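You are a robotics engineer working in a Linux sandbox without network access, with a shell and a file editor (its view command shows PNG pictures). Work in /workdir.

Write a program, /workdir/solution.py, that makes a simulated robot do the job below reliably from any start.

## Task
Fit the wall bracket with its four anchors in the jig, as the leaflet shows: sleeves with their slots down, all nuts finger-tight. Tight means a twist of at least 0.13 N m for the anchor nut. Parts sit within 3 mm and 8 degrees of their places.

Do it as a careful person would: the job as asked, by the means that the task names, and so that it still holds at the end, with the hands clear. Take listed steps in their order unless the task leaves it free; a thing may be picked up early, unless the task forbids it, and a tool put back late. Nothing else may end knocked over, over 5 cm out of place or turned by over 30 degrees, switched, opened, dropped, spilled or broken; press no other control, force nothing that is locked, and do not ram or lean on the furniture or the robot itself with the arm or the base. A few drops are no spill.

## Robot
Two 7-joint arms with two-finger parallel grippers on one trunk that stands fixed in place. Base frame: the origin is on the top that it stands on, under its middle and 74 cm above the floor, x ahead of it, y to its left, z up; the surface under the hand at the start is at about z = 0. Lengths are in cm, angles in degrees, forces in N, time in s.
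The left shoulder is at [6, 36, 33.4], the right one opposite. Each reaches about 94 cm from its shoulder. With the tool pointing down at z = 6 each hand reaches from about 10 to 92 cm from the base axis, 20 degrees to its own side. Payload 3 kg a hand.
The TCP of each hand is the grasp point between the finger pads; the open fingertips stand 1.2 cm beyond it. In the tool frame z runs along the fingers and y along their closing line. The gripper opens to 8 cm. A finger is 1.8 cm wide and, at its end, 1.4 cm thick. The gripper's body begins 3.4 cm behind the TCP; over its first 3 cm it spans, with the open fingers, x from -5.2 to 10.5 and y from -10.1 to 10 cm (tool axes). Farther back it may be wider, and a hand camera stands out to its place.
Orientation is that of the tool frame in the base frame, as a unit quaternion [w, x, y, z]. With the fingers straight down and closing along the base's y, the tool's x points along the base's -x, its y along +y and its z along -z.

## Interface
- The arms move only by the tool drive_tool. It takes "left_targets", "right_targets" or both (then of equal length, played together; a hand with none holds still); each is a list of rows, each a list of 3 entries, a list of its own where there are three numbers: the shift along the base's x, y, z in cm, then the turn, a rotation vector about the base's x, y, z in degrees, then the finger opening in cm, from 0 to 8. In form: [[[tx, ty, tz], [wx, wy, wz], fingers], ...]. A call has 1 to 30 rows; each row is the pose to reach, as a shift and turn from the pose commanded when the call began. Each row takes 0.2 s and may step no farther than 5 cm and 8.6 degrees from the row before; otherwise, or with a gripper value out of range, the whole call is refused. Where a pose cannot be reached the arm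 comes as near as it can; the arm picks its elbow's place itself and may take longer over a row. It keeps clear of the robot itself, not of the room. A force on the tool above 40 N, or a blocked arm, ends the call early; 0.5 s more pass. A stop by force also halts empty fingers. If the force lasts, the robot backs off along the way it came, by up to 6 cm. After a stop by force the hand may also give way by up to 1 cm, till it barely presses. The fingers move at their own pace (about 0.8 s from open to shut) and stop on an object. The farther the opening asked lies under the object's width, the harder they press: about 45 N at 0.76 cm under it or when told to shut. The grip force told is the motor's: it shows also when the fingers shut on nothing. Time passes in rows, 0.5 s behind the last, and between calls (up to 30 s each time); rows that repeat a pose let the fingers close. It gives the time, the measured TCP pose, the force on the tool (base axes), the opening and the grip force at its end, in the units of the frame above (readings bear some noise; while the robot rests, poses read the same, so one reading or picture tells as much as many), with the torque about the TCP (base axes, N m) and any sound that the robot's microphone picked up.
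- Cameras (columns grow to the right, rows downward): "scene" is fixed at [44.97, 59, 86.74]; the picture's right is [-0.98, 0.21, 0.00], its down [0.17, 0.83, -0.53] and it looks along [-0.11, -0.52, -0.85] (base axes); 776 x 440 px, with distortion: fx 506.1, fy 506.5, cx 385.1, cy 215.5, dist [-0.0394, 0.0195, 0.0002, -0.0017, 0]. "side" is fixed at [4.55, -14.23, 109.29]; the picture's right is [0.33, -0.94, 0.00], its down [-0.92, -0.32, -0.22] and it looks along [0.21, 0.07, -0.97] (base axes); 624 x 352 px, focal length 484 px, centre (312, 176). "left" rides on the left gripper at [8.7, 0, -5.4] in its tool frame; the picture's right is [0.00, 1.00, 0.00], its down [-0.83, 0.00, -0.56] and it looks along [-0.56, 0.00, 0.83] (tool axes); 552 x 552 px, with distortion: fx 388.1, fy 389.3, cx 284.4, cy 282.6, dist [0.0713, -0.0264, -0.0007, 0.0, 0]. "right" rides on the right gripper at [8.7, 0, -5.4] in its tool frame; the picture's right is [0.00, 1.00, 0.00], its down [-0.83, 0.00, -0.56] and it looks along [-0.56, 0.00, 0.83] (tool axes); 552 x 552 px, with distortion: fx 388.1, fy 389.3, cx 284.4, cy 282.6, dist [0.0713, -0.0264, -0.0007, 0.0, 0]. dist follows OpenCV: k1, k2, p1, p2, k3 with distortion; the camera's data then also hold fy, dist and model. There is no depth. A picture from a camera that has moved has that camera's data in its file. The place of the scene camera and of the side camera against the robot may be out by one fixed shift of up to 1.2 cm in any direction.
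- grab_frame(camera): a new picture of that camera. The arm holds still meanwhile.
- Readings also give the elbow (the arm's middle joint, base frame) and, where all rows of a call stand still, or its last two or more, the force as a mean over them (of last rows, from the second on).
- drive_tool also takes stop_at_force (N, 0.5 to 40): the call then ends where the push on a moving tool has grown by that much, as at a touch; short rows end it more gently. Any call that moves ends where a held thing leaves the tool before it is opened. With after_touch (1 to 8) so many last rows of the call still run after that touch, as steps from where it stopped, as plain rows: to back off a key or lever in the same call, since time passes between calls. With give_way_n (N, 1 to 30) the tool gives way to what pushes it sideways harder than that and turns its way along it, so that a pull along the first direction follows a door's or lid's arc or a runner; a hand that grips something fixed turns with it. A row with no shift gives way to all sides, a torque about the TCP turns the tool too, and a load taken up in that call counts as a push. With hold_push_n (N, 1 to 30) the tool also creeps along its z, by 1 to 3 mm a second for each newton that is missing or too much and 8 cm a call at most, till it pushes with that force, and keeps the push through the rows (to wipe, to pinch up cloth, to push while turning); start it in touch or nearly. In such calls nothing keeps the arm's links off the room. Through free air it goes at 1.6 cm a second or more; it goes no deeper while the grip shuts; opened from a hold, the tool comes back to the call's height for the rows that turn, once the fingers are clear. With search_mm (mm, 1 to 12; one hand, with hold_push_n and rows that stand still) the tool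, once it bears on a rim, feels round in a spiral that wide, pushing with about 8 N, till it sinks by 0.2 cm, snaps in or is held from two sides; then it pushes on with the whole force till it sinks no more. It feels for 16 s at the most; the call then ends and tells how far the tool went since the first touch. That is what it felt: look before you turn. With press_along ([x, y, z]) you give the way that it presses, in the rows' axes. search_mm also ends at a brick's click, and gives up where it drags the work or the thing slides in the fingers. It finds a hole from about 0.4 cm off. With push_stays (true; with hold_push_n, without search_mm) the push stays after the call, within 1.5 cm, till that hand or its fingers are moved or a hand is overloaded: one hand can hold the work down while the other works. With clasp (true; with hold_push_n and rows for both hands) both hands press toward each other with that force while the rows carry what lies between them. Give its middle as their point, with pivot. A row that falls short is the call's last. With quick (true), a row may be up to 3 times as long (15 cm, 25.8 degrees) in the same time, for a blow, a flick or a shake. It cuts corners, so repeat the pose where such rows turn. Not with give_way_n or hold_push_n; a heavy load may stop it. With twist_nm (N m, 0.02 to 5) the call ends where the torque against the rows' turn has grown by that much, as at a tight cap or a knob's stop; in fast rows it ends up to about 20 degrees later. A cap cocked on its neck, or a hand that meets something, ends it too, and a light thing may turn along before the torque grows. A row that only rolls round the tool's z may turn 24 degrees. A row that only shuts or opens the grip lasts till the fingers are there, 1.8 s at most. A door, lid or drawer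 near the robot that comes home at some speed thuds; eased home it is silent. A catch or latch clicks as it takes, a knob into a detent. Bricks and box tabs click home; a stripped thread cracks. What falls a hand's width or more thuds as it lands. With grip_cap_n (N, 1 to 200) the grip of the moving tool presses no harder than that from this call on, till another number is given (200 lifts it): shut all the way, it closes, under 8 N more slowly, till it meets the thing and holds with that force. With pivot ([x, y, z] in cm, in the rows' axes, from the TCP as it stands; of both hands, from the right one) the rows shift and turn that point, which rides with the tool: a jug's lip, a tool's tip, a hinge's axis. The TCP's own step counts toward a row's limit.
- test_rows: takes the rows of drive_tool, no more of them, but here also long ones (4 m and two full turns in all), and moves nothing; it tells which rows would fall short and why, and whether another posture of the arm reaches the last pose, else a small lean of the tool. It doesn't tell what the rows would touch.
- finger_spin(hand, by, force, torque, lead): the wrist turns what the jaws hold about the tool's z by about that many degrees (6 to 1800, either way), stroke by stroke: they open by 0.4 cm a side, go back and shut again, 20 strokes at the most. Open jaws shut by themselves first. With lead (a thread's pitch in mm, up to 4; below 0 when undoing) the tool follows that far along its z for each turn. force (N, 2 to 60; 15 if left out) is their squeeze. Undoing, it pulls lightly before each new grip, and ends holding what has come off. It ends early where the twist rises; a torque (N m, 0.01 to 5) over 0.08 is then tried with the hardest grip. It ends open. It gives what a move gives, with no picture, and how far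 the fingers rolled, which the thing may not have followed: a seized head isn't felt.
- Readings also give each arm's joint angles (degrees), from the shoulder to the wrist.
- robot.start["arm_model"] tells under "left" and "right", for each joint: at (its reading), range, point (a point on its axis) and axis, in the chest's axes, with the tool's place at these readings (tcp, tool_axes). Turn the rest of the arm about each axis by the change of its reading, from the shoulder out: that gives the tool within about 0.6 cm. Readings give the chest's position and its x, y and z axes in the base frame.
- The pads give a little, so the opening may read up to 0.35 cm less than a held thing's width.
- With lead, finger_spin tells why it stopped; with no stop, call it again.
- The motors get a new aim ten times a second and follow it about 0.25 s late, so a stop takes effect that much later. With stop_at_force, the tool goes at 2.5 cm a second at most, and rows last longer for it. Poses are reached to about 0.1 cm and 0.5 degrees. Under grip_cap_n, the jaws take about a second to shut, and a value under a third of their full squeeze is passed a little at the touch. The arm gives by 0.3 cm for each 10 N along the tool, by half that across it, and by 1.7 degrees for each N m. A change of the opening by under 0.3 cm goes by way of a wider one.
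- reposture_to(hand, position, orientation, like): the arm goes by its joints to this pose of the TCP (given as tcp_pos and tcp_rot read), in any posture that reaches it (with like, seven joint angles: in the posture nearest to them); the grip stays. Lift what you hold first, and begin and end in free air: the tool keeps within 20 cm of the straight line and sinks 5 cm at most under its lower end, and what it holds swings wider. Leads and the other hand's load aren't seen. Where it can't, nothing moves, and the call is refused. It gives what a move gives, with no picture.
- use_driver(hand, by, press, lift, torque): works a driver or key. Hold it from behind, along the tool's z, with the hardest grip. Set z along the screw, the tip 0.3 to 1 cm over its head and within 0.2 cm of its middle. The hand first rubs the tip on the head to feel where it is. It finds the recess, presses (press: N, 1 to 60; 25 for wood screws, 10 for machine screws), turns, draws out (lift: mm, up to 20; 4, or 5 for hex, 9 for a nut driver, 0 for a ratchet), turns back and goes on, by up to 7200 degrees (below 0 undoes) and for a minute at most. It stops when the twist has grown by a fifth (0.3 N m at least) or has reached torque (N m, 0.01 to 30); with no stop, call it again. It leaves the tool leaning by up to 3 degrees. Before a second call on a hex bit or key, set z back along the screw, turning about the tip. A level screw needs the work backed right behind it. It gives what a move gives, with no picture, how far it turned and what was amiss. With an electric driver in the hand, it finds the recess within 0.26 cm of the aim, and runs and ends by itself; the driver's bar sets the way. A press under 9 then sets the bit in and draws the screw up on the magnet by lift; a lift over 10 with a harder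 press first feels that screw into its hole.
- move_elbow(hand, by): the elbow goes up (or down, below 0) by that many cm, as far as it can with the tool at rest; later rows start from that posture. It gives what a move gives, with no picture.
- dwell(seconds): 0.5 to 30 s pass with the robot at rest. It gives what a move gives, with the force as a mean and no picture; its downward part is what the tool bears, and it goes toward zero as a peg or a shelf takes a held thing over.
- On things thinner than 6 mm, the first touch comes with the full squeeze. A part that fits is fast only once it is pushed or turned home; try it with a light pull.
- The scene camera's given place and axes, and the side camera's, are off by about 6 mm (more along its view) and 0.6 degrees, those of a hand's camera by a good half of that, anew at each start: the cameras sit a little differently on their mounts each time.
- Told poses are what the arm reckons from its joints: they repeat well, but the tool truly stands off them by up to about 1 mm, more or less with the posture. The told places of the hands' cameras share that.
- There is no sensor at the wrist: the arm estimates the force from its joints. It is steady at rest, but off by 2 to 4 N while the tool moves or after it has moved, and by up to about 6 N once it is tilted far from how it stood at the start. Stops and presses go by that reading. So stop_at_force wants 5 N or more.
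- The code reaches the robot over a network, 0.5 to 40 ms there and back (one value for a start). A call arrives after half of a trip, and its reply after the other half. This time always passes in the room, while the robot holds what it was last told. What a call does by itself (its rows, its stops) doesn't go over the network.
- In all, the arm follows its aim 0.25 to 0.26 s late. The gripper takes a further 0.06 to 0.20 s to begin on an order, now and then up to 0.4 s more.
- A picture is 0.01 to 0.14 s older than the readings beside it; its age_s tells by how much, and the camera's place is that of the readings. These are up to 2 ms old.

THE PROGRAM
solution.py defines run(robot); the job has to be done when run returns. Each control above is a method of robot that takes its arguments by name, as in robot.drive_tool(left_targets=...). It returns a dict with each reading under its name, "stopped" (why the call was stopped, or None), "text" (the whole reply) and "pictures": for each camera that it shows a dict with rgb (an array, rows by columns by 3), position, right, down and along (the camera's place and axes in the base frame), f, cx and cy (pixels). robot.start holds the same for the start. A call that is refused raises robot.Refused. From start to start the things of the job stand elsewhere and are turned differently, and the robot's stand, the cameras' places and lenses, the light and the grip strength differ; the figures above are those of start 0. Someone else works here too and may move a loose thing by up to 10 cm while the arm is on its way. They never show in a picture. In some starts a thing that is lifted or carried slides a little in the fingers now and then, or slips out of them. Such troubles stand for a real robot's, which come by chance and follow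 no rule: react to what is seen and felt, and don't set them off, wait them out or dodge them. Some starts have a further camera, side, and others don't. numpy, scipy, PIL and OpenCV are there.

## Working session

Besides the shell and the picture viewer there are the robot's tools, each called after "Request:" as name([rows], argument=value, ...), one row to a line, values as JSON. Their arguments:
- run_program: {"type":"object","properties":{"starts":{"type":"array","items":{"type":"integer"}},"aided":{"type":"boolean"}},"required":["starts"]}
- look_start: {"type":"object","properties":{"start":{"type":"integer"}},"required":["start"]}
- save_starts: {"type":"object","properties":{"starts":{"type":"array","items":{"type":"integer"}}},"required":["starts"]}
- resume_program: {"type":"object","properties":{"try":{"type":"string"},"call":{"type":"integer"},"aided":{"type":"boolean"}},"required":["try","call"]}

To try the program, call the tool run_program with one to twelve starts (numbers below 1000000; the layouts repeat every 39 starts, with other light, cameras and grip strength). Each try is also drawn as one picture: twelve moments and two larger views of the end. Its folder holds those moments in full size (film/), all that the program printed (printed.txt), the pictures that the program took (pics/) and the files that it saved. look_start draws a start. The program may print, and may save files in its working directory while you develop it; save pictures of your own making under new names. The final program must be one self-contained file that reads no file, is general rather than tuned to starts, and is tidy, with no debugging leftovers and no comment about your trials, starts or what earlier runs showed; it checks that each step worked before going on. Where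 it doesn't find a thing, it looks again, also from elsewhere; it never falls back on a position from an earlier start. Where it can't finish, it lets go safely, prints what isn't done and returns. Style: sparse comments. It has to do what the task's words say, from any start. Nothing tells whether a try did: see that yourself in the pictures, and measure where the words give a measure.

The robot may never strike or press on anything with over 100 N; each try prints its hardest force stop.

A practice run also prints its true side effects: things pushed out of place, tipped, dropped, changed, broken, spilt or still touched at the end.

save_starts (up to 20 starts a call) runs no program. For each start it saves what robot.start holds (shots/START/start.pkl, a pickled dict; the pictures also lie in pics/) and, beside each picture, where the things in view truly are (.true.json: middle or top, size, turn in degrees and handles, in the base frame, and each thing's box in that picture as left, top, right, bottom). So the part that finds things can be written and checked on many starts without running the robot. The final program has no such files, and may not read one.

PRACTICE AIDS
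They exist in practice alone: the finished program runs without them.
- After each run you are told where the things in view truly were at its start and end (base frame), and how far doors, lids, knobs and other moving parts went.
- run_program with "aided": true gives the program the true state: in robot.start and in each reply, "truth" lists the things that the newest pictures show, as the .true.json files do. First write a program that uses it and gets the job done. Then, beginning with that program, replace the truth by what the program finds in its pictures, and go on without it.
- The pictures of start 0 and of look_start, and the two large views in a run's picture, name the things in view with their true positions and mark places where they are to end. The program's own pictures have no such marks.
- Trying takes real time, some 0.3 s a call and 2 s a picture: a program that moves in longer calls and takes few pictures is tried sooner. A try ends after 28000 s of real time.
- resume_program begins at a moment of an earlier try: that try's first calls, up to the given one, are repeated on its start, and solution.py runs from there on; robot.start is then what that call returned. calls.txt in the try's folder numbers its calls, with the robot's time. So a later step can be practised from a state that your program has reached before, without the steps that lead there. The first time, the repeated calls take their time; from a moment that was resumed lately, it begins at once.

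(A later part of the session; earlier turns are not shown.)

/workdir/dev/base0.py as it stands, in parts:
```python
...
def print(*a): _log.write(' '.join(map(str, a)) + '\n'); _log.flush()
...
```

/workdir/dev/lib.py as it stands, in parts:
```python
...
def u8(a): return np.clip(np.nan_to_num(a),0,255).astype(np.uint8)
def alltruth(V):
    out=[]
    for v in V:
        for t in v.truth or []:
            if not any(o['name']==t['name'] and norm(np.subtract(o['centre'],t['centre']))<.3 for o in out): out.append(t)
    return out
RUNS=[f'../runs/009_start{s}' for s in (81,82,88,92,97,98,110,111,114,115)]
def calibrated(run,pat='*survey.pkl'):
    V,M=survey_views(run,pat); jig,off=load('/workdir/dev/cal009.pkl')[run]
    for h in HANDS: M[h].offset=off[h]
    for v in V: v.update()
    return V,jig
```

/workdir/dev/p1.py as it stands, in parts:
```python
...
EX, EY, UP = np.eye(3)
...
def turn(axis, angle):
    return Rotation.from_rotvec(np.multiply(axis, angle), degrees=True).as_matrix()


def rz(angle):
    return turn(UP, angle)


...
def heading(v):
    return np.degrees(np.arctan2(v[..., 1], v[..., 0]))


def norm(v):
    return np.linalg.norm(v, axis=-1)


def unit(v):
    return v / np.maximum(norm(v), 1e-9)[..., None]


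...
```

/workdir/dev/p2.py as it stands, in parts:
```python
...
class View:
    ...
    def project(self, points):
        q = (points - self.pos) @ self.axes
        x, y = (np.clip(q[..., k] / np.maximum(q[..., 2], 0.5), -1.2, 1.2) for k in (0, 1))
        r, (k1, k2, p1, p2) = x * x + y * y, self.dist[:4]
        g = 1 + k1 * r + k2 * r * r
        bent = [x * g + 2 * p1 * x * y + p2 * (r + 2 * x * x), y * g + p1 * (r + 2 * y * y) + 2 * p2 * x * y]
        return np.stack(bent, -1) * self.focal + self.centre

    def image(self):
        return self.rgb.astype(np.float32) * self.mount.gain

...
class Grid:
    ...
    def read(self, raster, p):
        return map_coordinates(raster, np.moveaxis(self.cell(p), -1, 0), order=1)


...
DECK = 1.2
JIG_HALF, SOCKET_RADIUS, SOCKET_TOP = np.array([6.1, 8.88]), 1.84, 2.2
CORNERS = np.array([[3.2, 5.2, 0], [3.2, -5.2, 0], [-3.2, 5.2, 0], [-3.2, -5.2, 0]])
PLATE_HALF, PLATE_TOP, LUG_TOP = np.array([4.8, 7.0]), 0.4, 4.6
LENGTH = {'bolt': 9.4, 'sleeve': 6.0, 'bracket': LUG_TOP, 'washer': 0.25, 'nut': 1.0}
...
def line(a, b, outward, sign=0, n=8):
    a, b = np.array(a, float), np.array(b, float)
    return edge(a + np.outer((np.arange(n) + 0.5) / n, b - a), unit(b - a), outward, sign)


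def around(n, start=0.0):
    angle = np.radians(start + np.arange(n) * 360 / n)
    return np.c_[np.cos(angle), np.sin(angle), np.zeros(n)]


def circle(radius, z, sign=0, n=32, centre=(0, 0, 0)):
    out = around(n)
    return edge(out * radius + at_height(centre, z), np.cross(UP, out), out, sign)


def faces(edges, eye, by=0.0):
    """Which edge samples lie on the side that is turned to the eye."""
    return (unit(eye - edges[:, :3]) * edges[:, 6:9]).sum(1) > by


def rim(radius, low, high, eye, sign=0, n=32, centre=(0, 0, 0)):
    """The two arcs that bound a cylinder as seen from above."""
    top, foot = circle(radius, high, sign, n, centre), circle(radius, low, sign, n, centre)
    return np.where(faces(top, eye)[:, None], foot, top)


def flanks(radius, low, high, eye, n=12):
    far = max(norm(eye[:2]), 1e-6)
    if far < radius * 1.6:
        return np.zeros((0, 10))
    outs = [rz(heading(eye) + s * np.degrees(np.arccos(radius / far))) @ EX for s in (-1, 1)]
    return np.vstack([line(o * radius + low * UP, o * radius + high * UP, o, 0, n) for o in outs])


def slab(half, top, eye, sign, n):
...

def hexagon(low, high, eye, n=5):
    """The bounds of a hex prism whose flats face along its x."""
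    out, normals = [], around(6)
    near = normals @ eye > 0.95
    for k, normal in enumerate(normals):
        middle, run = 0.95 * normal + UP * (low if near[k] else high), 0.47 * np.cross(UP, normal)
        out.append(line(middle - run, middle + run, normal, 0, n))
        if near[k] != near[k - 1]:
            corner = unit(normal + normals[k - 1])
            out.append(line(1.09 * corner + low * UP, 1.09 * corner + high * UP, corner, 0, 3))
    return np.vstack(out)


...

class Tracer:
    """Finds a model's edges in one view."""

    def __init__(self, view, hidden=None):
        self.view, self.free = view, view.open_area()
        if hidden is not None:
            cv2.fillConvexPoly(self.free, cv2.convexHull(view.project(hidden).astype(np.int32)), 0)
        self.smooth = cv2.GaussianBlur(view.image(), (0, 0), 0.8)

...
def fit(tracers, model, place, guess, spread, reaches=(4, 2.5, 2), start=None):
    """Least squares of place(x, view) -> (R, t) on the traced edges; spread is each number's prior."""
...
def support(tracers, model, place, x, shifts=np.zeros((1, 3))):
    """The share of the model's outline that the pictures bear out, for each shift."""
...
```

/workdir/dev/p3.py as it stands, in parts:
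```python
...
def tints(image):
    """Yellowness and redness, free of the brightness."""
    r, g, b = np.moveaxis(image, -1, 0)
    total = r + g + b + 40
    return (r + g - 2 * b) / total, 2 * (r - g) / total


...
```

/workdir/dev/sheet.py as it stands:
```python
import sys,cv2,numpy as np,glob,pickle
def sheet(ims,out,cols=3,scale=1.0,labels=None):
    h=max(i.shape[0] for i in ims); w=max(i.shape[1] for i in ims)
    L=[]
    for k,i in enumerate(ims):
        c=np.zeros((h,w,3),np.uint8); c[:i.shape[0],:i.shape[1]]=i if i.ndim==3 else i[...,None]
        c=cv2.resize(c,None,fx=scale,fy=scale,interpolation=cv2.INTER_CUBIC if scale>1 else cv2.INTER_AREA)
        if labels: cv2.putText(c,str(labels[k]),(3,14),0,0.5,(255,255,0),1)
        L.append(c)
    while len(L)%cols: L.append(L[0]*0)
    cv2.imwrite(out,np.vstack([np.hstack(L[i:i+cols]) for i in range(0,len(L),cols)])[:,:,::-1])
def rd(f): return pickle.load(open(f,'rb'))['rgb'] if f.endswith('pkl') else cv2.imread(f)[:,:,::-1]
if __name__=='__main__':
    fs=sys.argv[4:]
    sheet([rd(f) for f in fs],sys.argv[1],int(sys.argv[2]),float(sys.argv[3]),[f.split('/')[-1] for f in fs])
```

View /tmp/a.png

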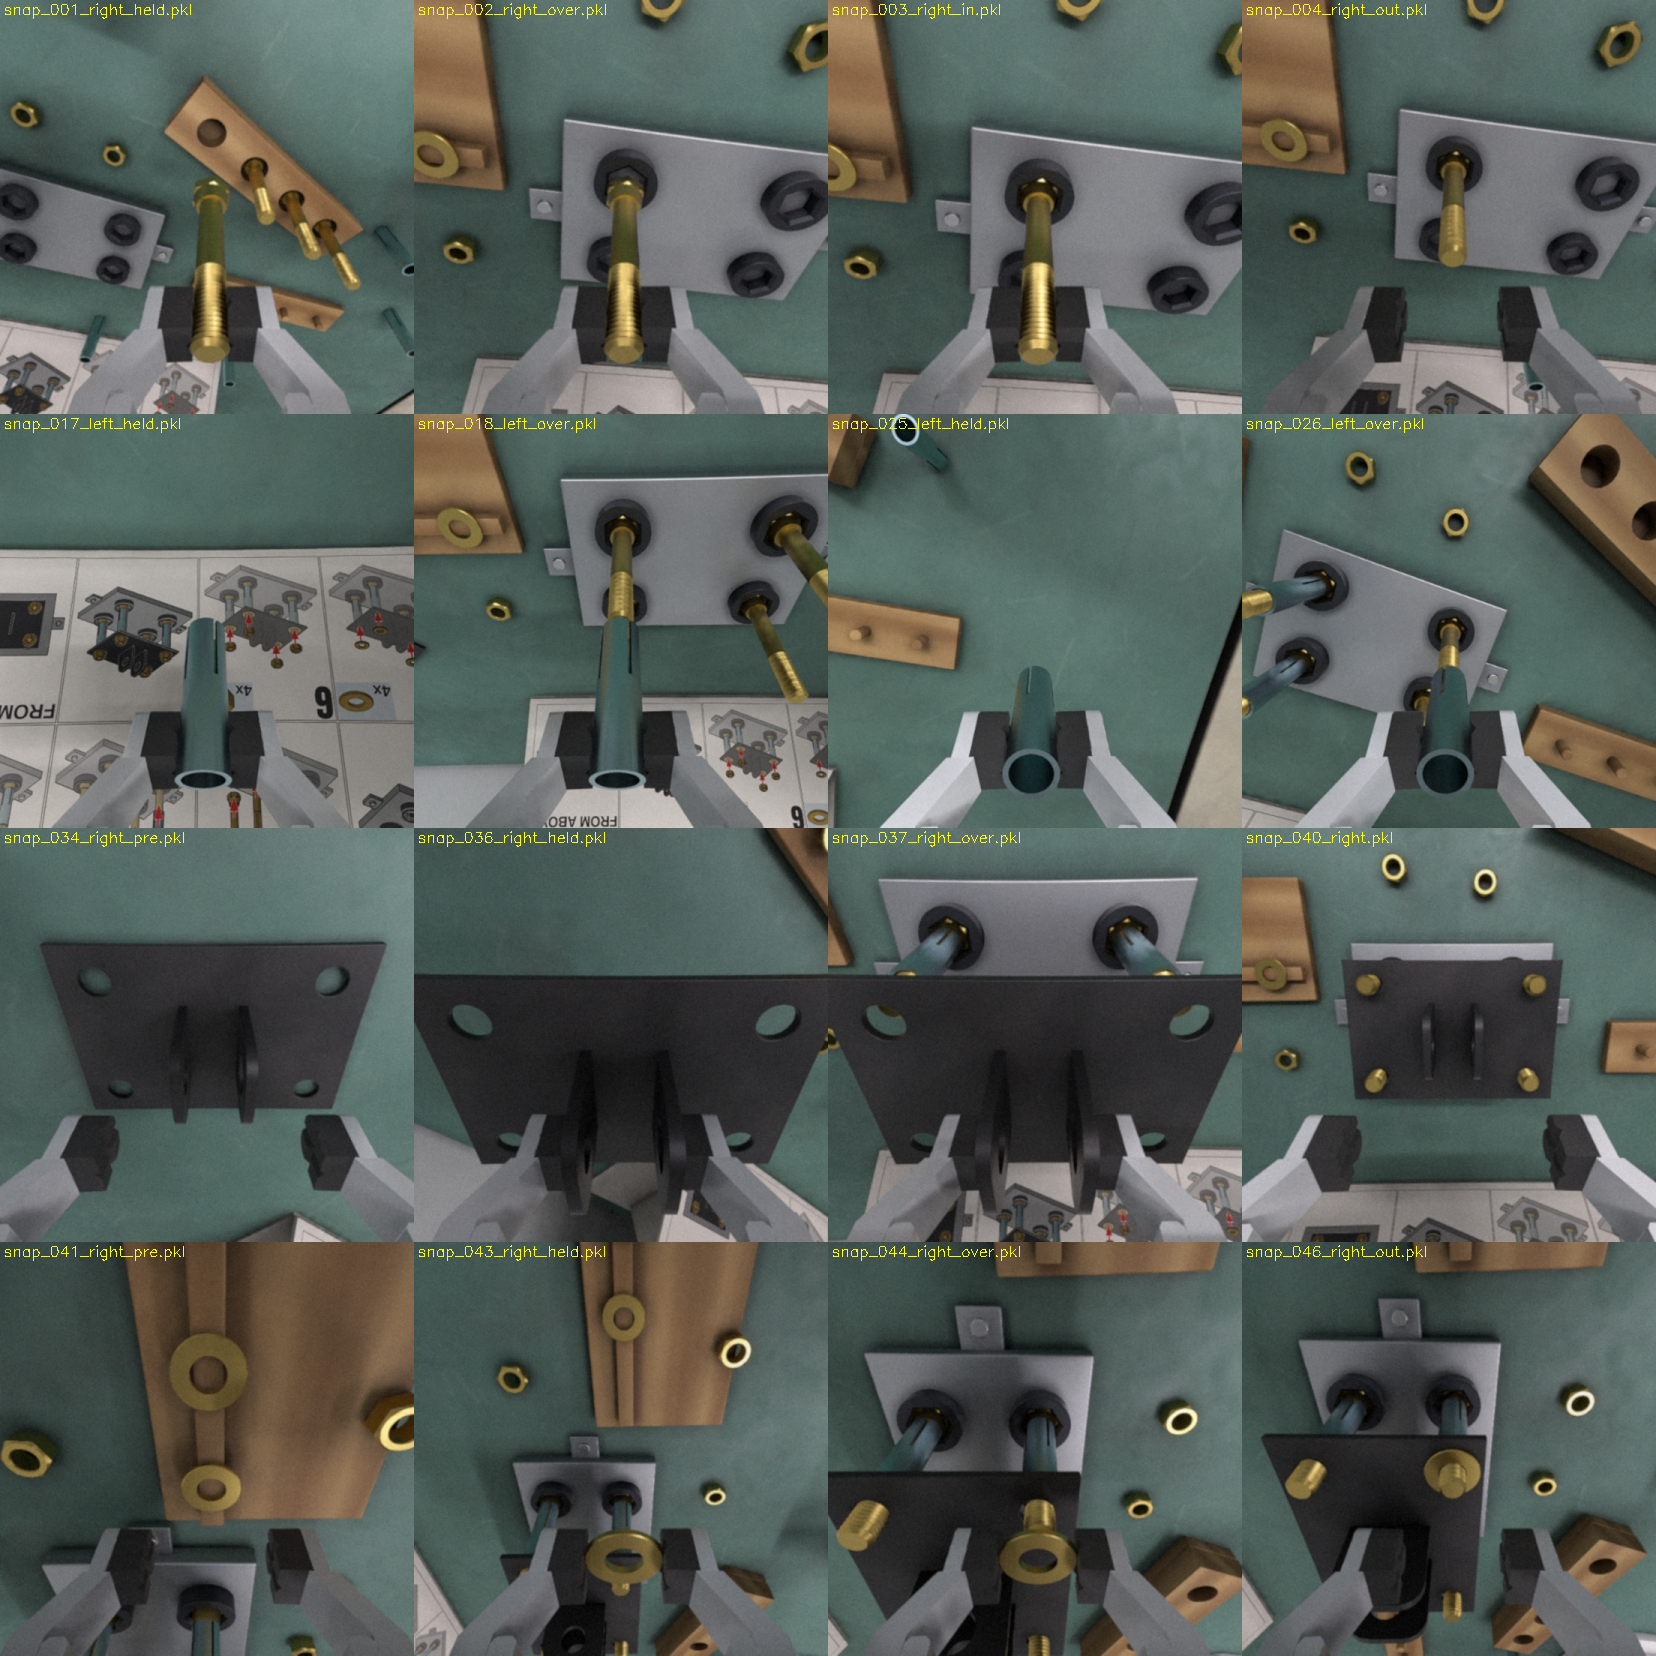

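```bash
cd /workdir/dev; cat > t.py <<'E'
from lib import *
ims=[]
for run in (RUNS[1],RUNS[4],RUNS[8]):
    V,jig=calibrated(run)
    for v in (V[5],V[12]):
        im=v.image(); y,r=tints(im)
        ims+= [u8(im*1.2)[:400],u8((y-np.maximum(r,0))*500)[:400],u8((r-0.0)*1000)[:400]]
sheet(ims,'/tmp/a.png',3,0.85)
E
python t.py
```

```text
(no output)
```

View /tmp/a.png

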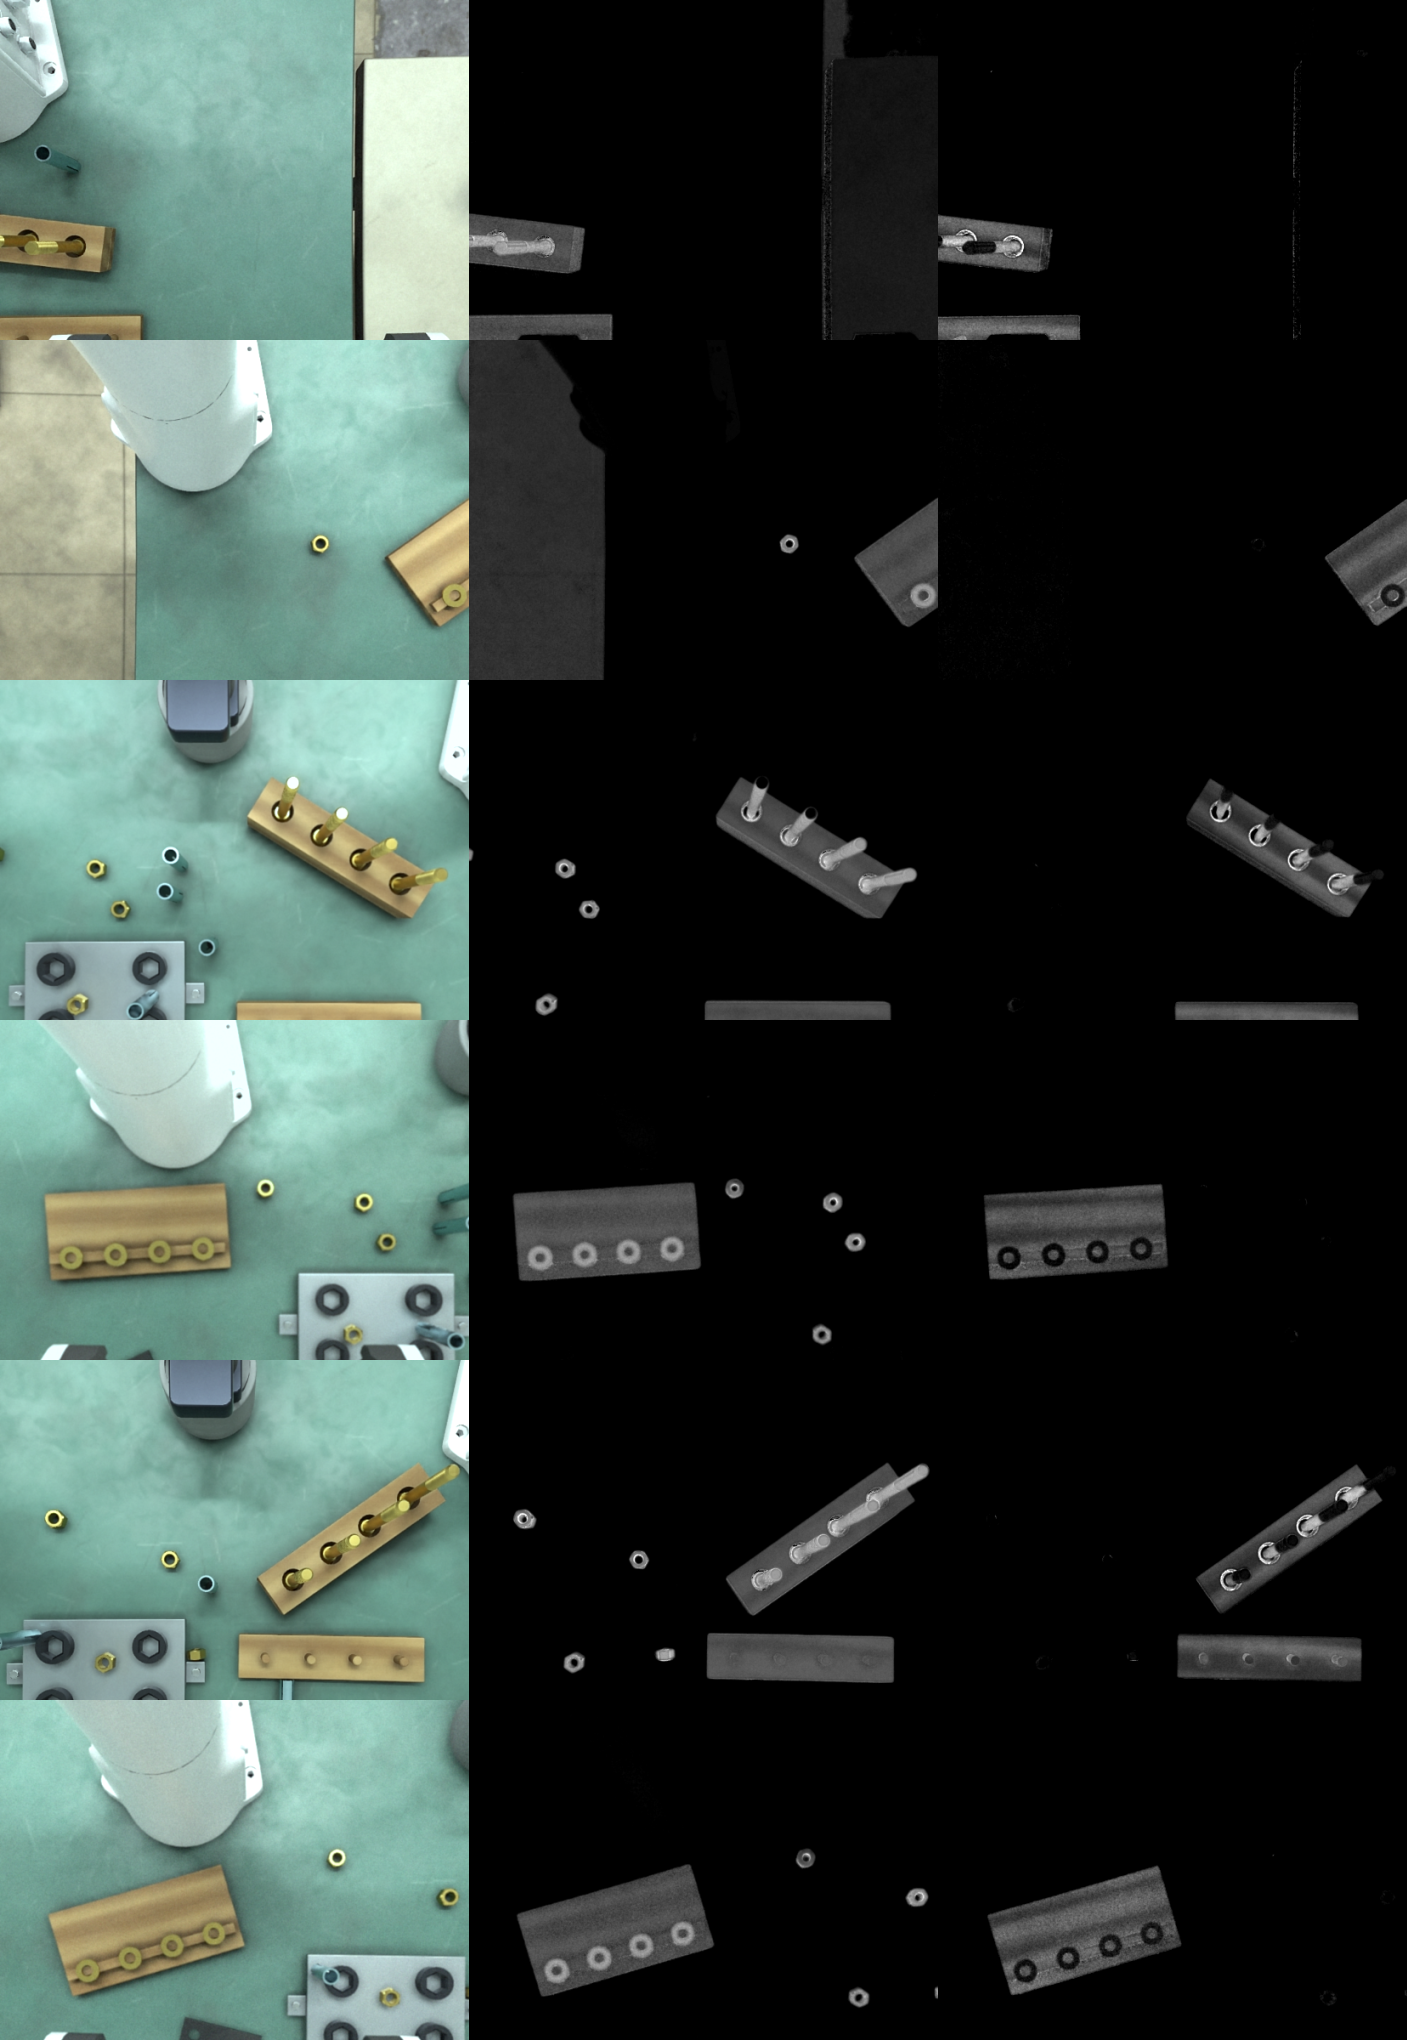

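```bash
cd /workdir/dev; python - <<'E'
s=open('p2.py').read()
a=s.index('def hexagon'); b=s.index('class Tracer')
s=s[:a]+'''def barrel(radius, low, high, eye):
    ends = [circle(radius, z, 0, 28) for z in (low, high)]
    ends = [end if shown else end[faces(end, eye)] for end, shown in zip(ends, (eye[2] < low, eye[2] > high))]
    return np.vstack(ends + [flanks(radius, low, high, eye, int(2 * (high - low)) + 1)])


def bore(radius, low, high, eye, sign=0):
    if low - 0.15 * norm(eye) < eye[2] < high + 0.15 * norm(eye):
        return np.zeros((0, 10))
    return circle(radius, high if eye[2] > high else low, sign, 28)


def hexagon(low, high, eye, n=5):
    """The bounds of a hex prism whose flats face along its x."""
    out, normals = [], around(6)
    near = normals @ eye > 0.95
    for k, normal in enumerate(normals):
        run = 0.42 * np.cross(UP, normal)
        for z, shown in ((low, eye[2] < low), (high, eye[2] > high)):
            if near[k] != shown:
                out.append(line(0.95 * normal + z * UP - run, 0.95 * normal + z * UP + run, normal, 0, n))
        if near[k] != near[k - 1]:
            corner = unit(normal + normals[k - 1])
            out.append(line(1.09 * corner + (low + 0.1) * UP, 1.09 * corner + (high - 0.1) * UP, corner, 0, 3))
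    return np.vstack(out)


def jig_edges(eye):
    rings = [rim(SOCKET_RADIUS, DECK, SOCKET_TOP, eye, 1, 40, c) for c in CORNERS]
    return np.vstack(rings + [slab(JIG_HALF, DECK, eye, -1, 24)])


def tip_edges(eye, low=8.3):
    """The threaded end of a bolt."""
    shoulder = circle(0.59, 9.27, 0, 28)
    if eye[2] < 9.4:
        return np.vstack([shoulder[faces(shoulder, eye)], flanks(0.59, low, 9.27, eye, 8)])
    return np.vstack([circle(0.48, 9.4, 0, 20), shoulder[~faces(shoulder, eye, 0.1)], flanks(0.59, low, 9.27, eye, 8)])


def bolt_edges(eye):
    return np.vstack([tip_edges(eye, 6.0), flanks(0.6, 2.2, 6.0, eye, 8), hexagon(0, 0.8, eye)])


def stud_edges(eye):
    """A bolt whose head is sunk in a hole."""
    return np.vstack([tip_edges(eye, 6.0), flanks(0.6, 2.6, 6.0, eye, 8)])


def sleeve_edges(eye):
    return np.vstack([barrel(0.8, 0, 6, eye), bore(0.63, 0, 6, eye, 1)])


def washer_edges(eye):
    return np.vstack([barrel(1.3, 0, 0.25, eye), bore(0.65, 0, 0.25, eye)])


def nut_edges(eye):
    return np.vstack([hexagon(0, 1, eye), bore(0.6, 0, 1, eye)])


def bracket_edges(eye):
    holes = [rim(0.72, PLATE_TOP, 0, eye, -1, 20, c) for c in CORNERS]
    return np.vstack(holes + [slab(PLATE_HALF, PLATE_TOP, eye, 1, 24)])


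EDGES = {'bolt': bolt_edges, 'sleeve': sleeve_edges, 'bracket': bracket_edges, 'washer': washer_edges, 'nut': nut_edges}


class Part:
    """A part's kind and pose, and how well the pictures bear it out."""

    def __init__(self, kind, pos, rot=np.eye(3), score=0.0):
        self.kind, self.pos, self.rot, self.score = kind, np.array(pos, float), rot, score
        self.axis = rot[:, 2]
        self.middle = self.pos + self.axis * LENGTH[kind] / 2
        self.top = self.pos + self.axis * LENGTH[kind]
        self.tilt = np.degrees(np.arccos(np.clip(self.axis[2], -1, 1)))
        self.lying = self.tilt > 50
        self.yaw = heading(self.axis if self.lying else rot[:, 0])

    @classmethod
    def centred(cls, kind, middle, rot, score=0.0):
        return cls(kind, middle - rot[:, 2] * LENGTH[kind] / 2, rot, score)

    def carried(self, p, R):
        """This part, given in a frame, as seen from the frame in which that one has the pose p, R."""
        return Part(self.kind, p + R @ self.pos, R @ self.rot, self.score)


'''+s[b:]
s+='''

def lattice(*spans):
    """All combinations of the steps within the reaches, given as (reach, step) for each axis."""
    steps = [np.arange(-round(reach / step), round(reach / step) + 1) * step for reach, step in spans]
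    return np.array(list(itertools.product(*steps)))


def refine(tracers, part, shift=(0.3, 0.3, 0.05), lean=0.3, spins=(0,), search=0.4, model=None):
    """Fits a part that is about known; spins are turns about the vertical that are tried first."""
    model = model or (stud_edges if part.kind == 'bolt' and not part.lying else EDGES[part.kind])

    def place(x, view=None):
        R = turn(x[3:], 1) @ part.rot
        return R, part.middle + x[:3] - R[:, 2] * LENGTH[part.kind] / 2

    step = max(0.08, search / 7)
    shifts = lattice((search, step), (search, step), (shift[2] if shift[2] > 0.1 else 0, 0.2))
    scores = np.array([support(tracers, model, place, np.r_[0, 0, 0, 0, 0, spin], shifts) for spin in spins])
    k, i = np.unravel_index(scores.argmax(), scores.shape)
    x = fit(tracers, model, place, np.r_[shifts[i, :2], 0, 0, 0, spins[k]], np.r_[shift, lean, lean, 8], (3, 2),
            np.r_[shifts[i], 0, 0, spins[k]])
    return Part(part.kind, *place(x)[::-1], support(tracers, model, place, x)[0])
'''
open('p2.py','w').write(s)
E
cat > t.py <<'E'
from lib import *
def overlay(v,part,model=None,half=None,zoom=6):
    model=model or EDGES[part.kind]; e=model((v.pos-part.pos)@part.rot); px=v.project(e[:,:3]@part.rot.T+part.pos)
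    c=((px.max(0)+px.min(0))/2); half=half or int((px.max(0)-px.min(0)).max()/2+8); zoom=400/(2*half)
    A=np.array([[zoom,0,200-zoom*c[0]],[0,zoom,200-zoom*c[1]]]); im=cv2.warpAffine(u8(v.image()*1.2),A,(400,400),flags=cv2.INTER_CUBIC)
    for p in px@A[:,:2].T+A[:,2]: cv2.circle(im,(int(round(p[0]*4)),int(round(p[1]*4))),5,(255,0,255),-1,cv2.LINE_AA,2)
    return im
import inspect
ims=[]
V,jig=calibrated(RUNS[1],'*[ly].pkl'); T=alltruth(V)
for name,kind in (('anchor nut','nut'),('anchor washer','washer'),('slotted sleeve','sleeve'),('anchor bolt','bolt'),('wall bracket','bracket')):
    t=[t for t in T if t['name']==name and t['tilt']==0][0]; c=np.array(t['centre'])
    W=[v for v in V if (lambda p:(p>20).all() and p[0]<530 and p[1]<370)(v.project(c))]; W.sort(key=lambda v:norm(v.pos-c))
    p=Part.centred(kind,c,rz(t['yaw']+(90 if kind=='bracket' else 0))); t0=time.time()
    q=refine([Tracer(v) for v in W[:4]],p,spins=range(0,60,10) if kind=='nut' else (0,))
    print(kind,c,q.middle,q.yaw,t['yaw'],q.score,len(W),time.time()-t0)
    ims+=[overlay(v,q) for v in (W+W)[:3]]
sheet(ims,'/tmp/a.png',5,0.8)
E
sed -n '/^def overlay/,/return im/p' t.py >> lib.py; python t.py
```

```text
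nut [40.7 29.2  0.5] [40.68 29.27  0.4 ] 23.257304382078992 24.0 0.6770367409060437 12 0.6241953372955322
washer [16.6  5.9  2.1] [16.6   5.91  2.14] -53.73829580839433 -54.0 0.8375478962535844 4 0.3536715507507324
sleeve [44.9 54.1  3. ] [44.93 54.13  3.  ] 101.89453234521035 91.0 0.6383874446545585 3 0.3910551071166992
bolt [24.9 47.5  5.9] [24.96 47.48  5.8 ] -100.3657511788107 -93.0 0.5901920047330272 3 0.550727128982544
bracket [ 46.6 -12.    2.3] [ 46.6 -12.    2.3] -172.8726951750087 97.0 0.61580804195512 3 0.30492472648620605
```

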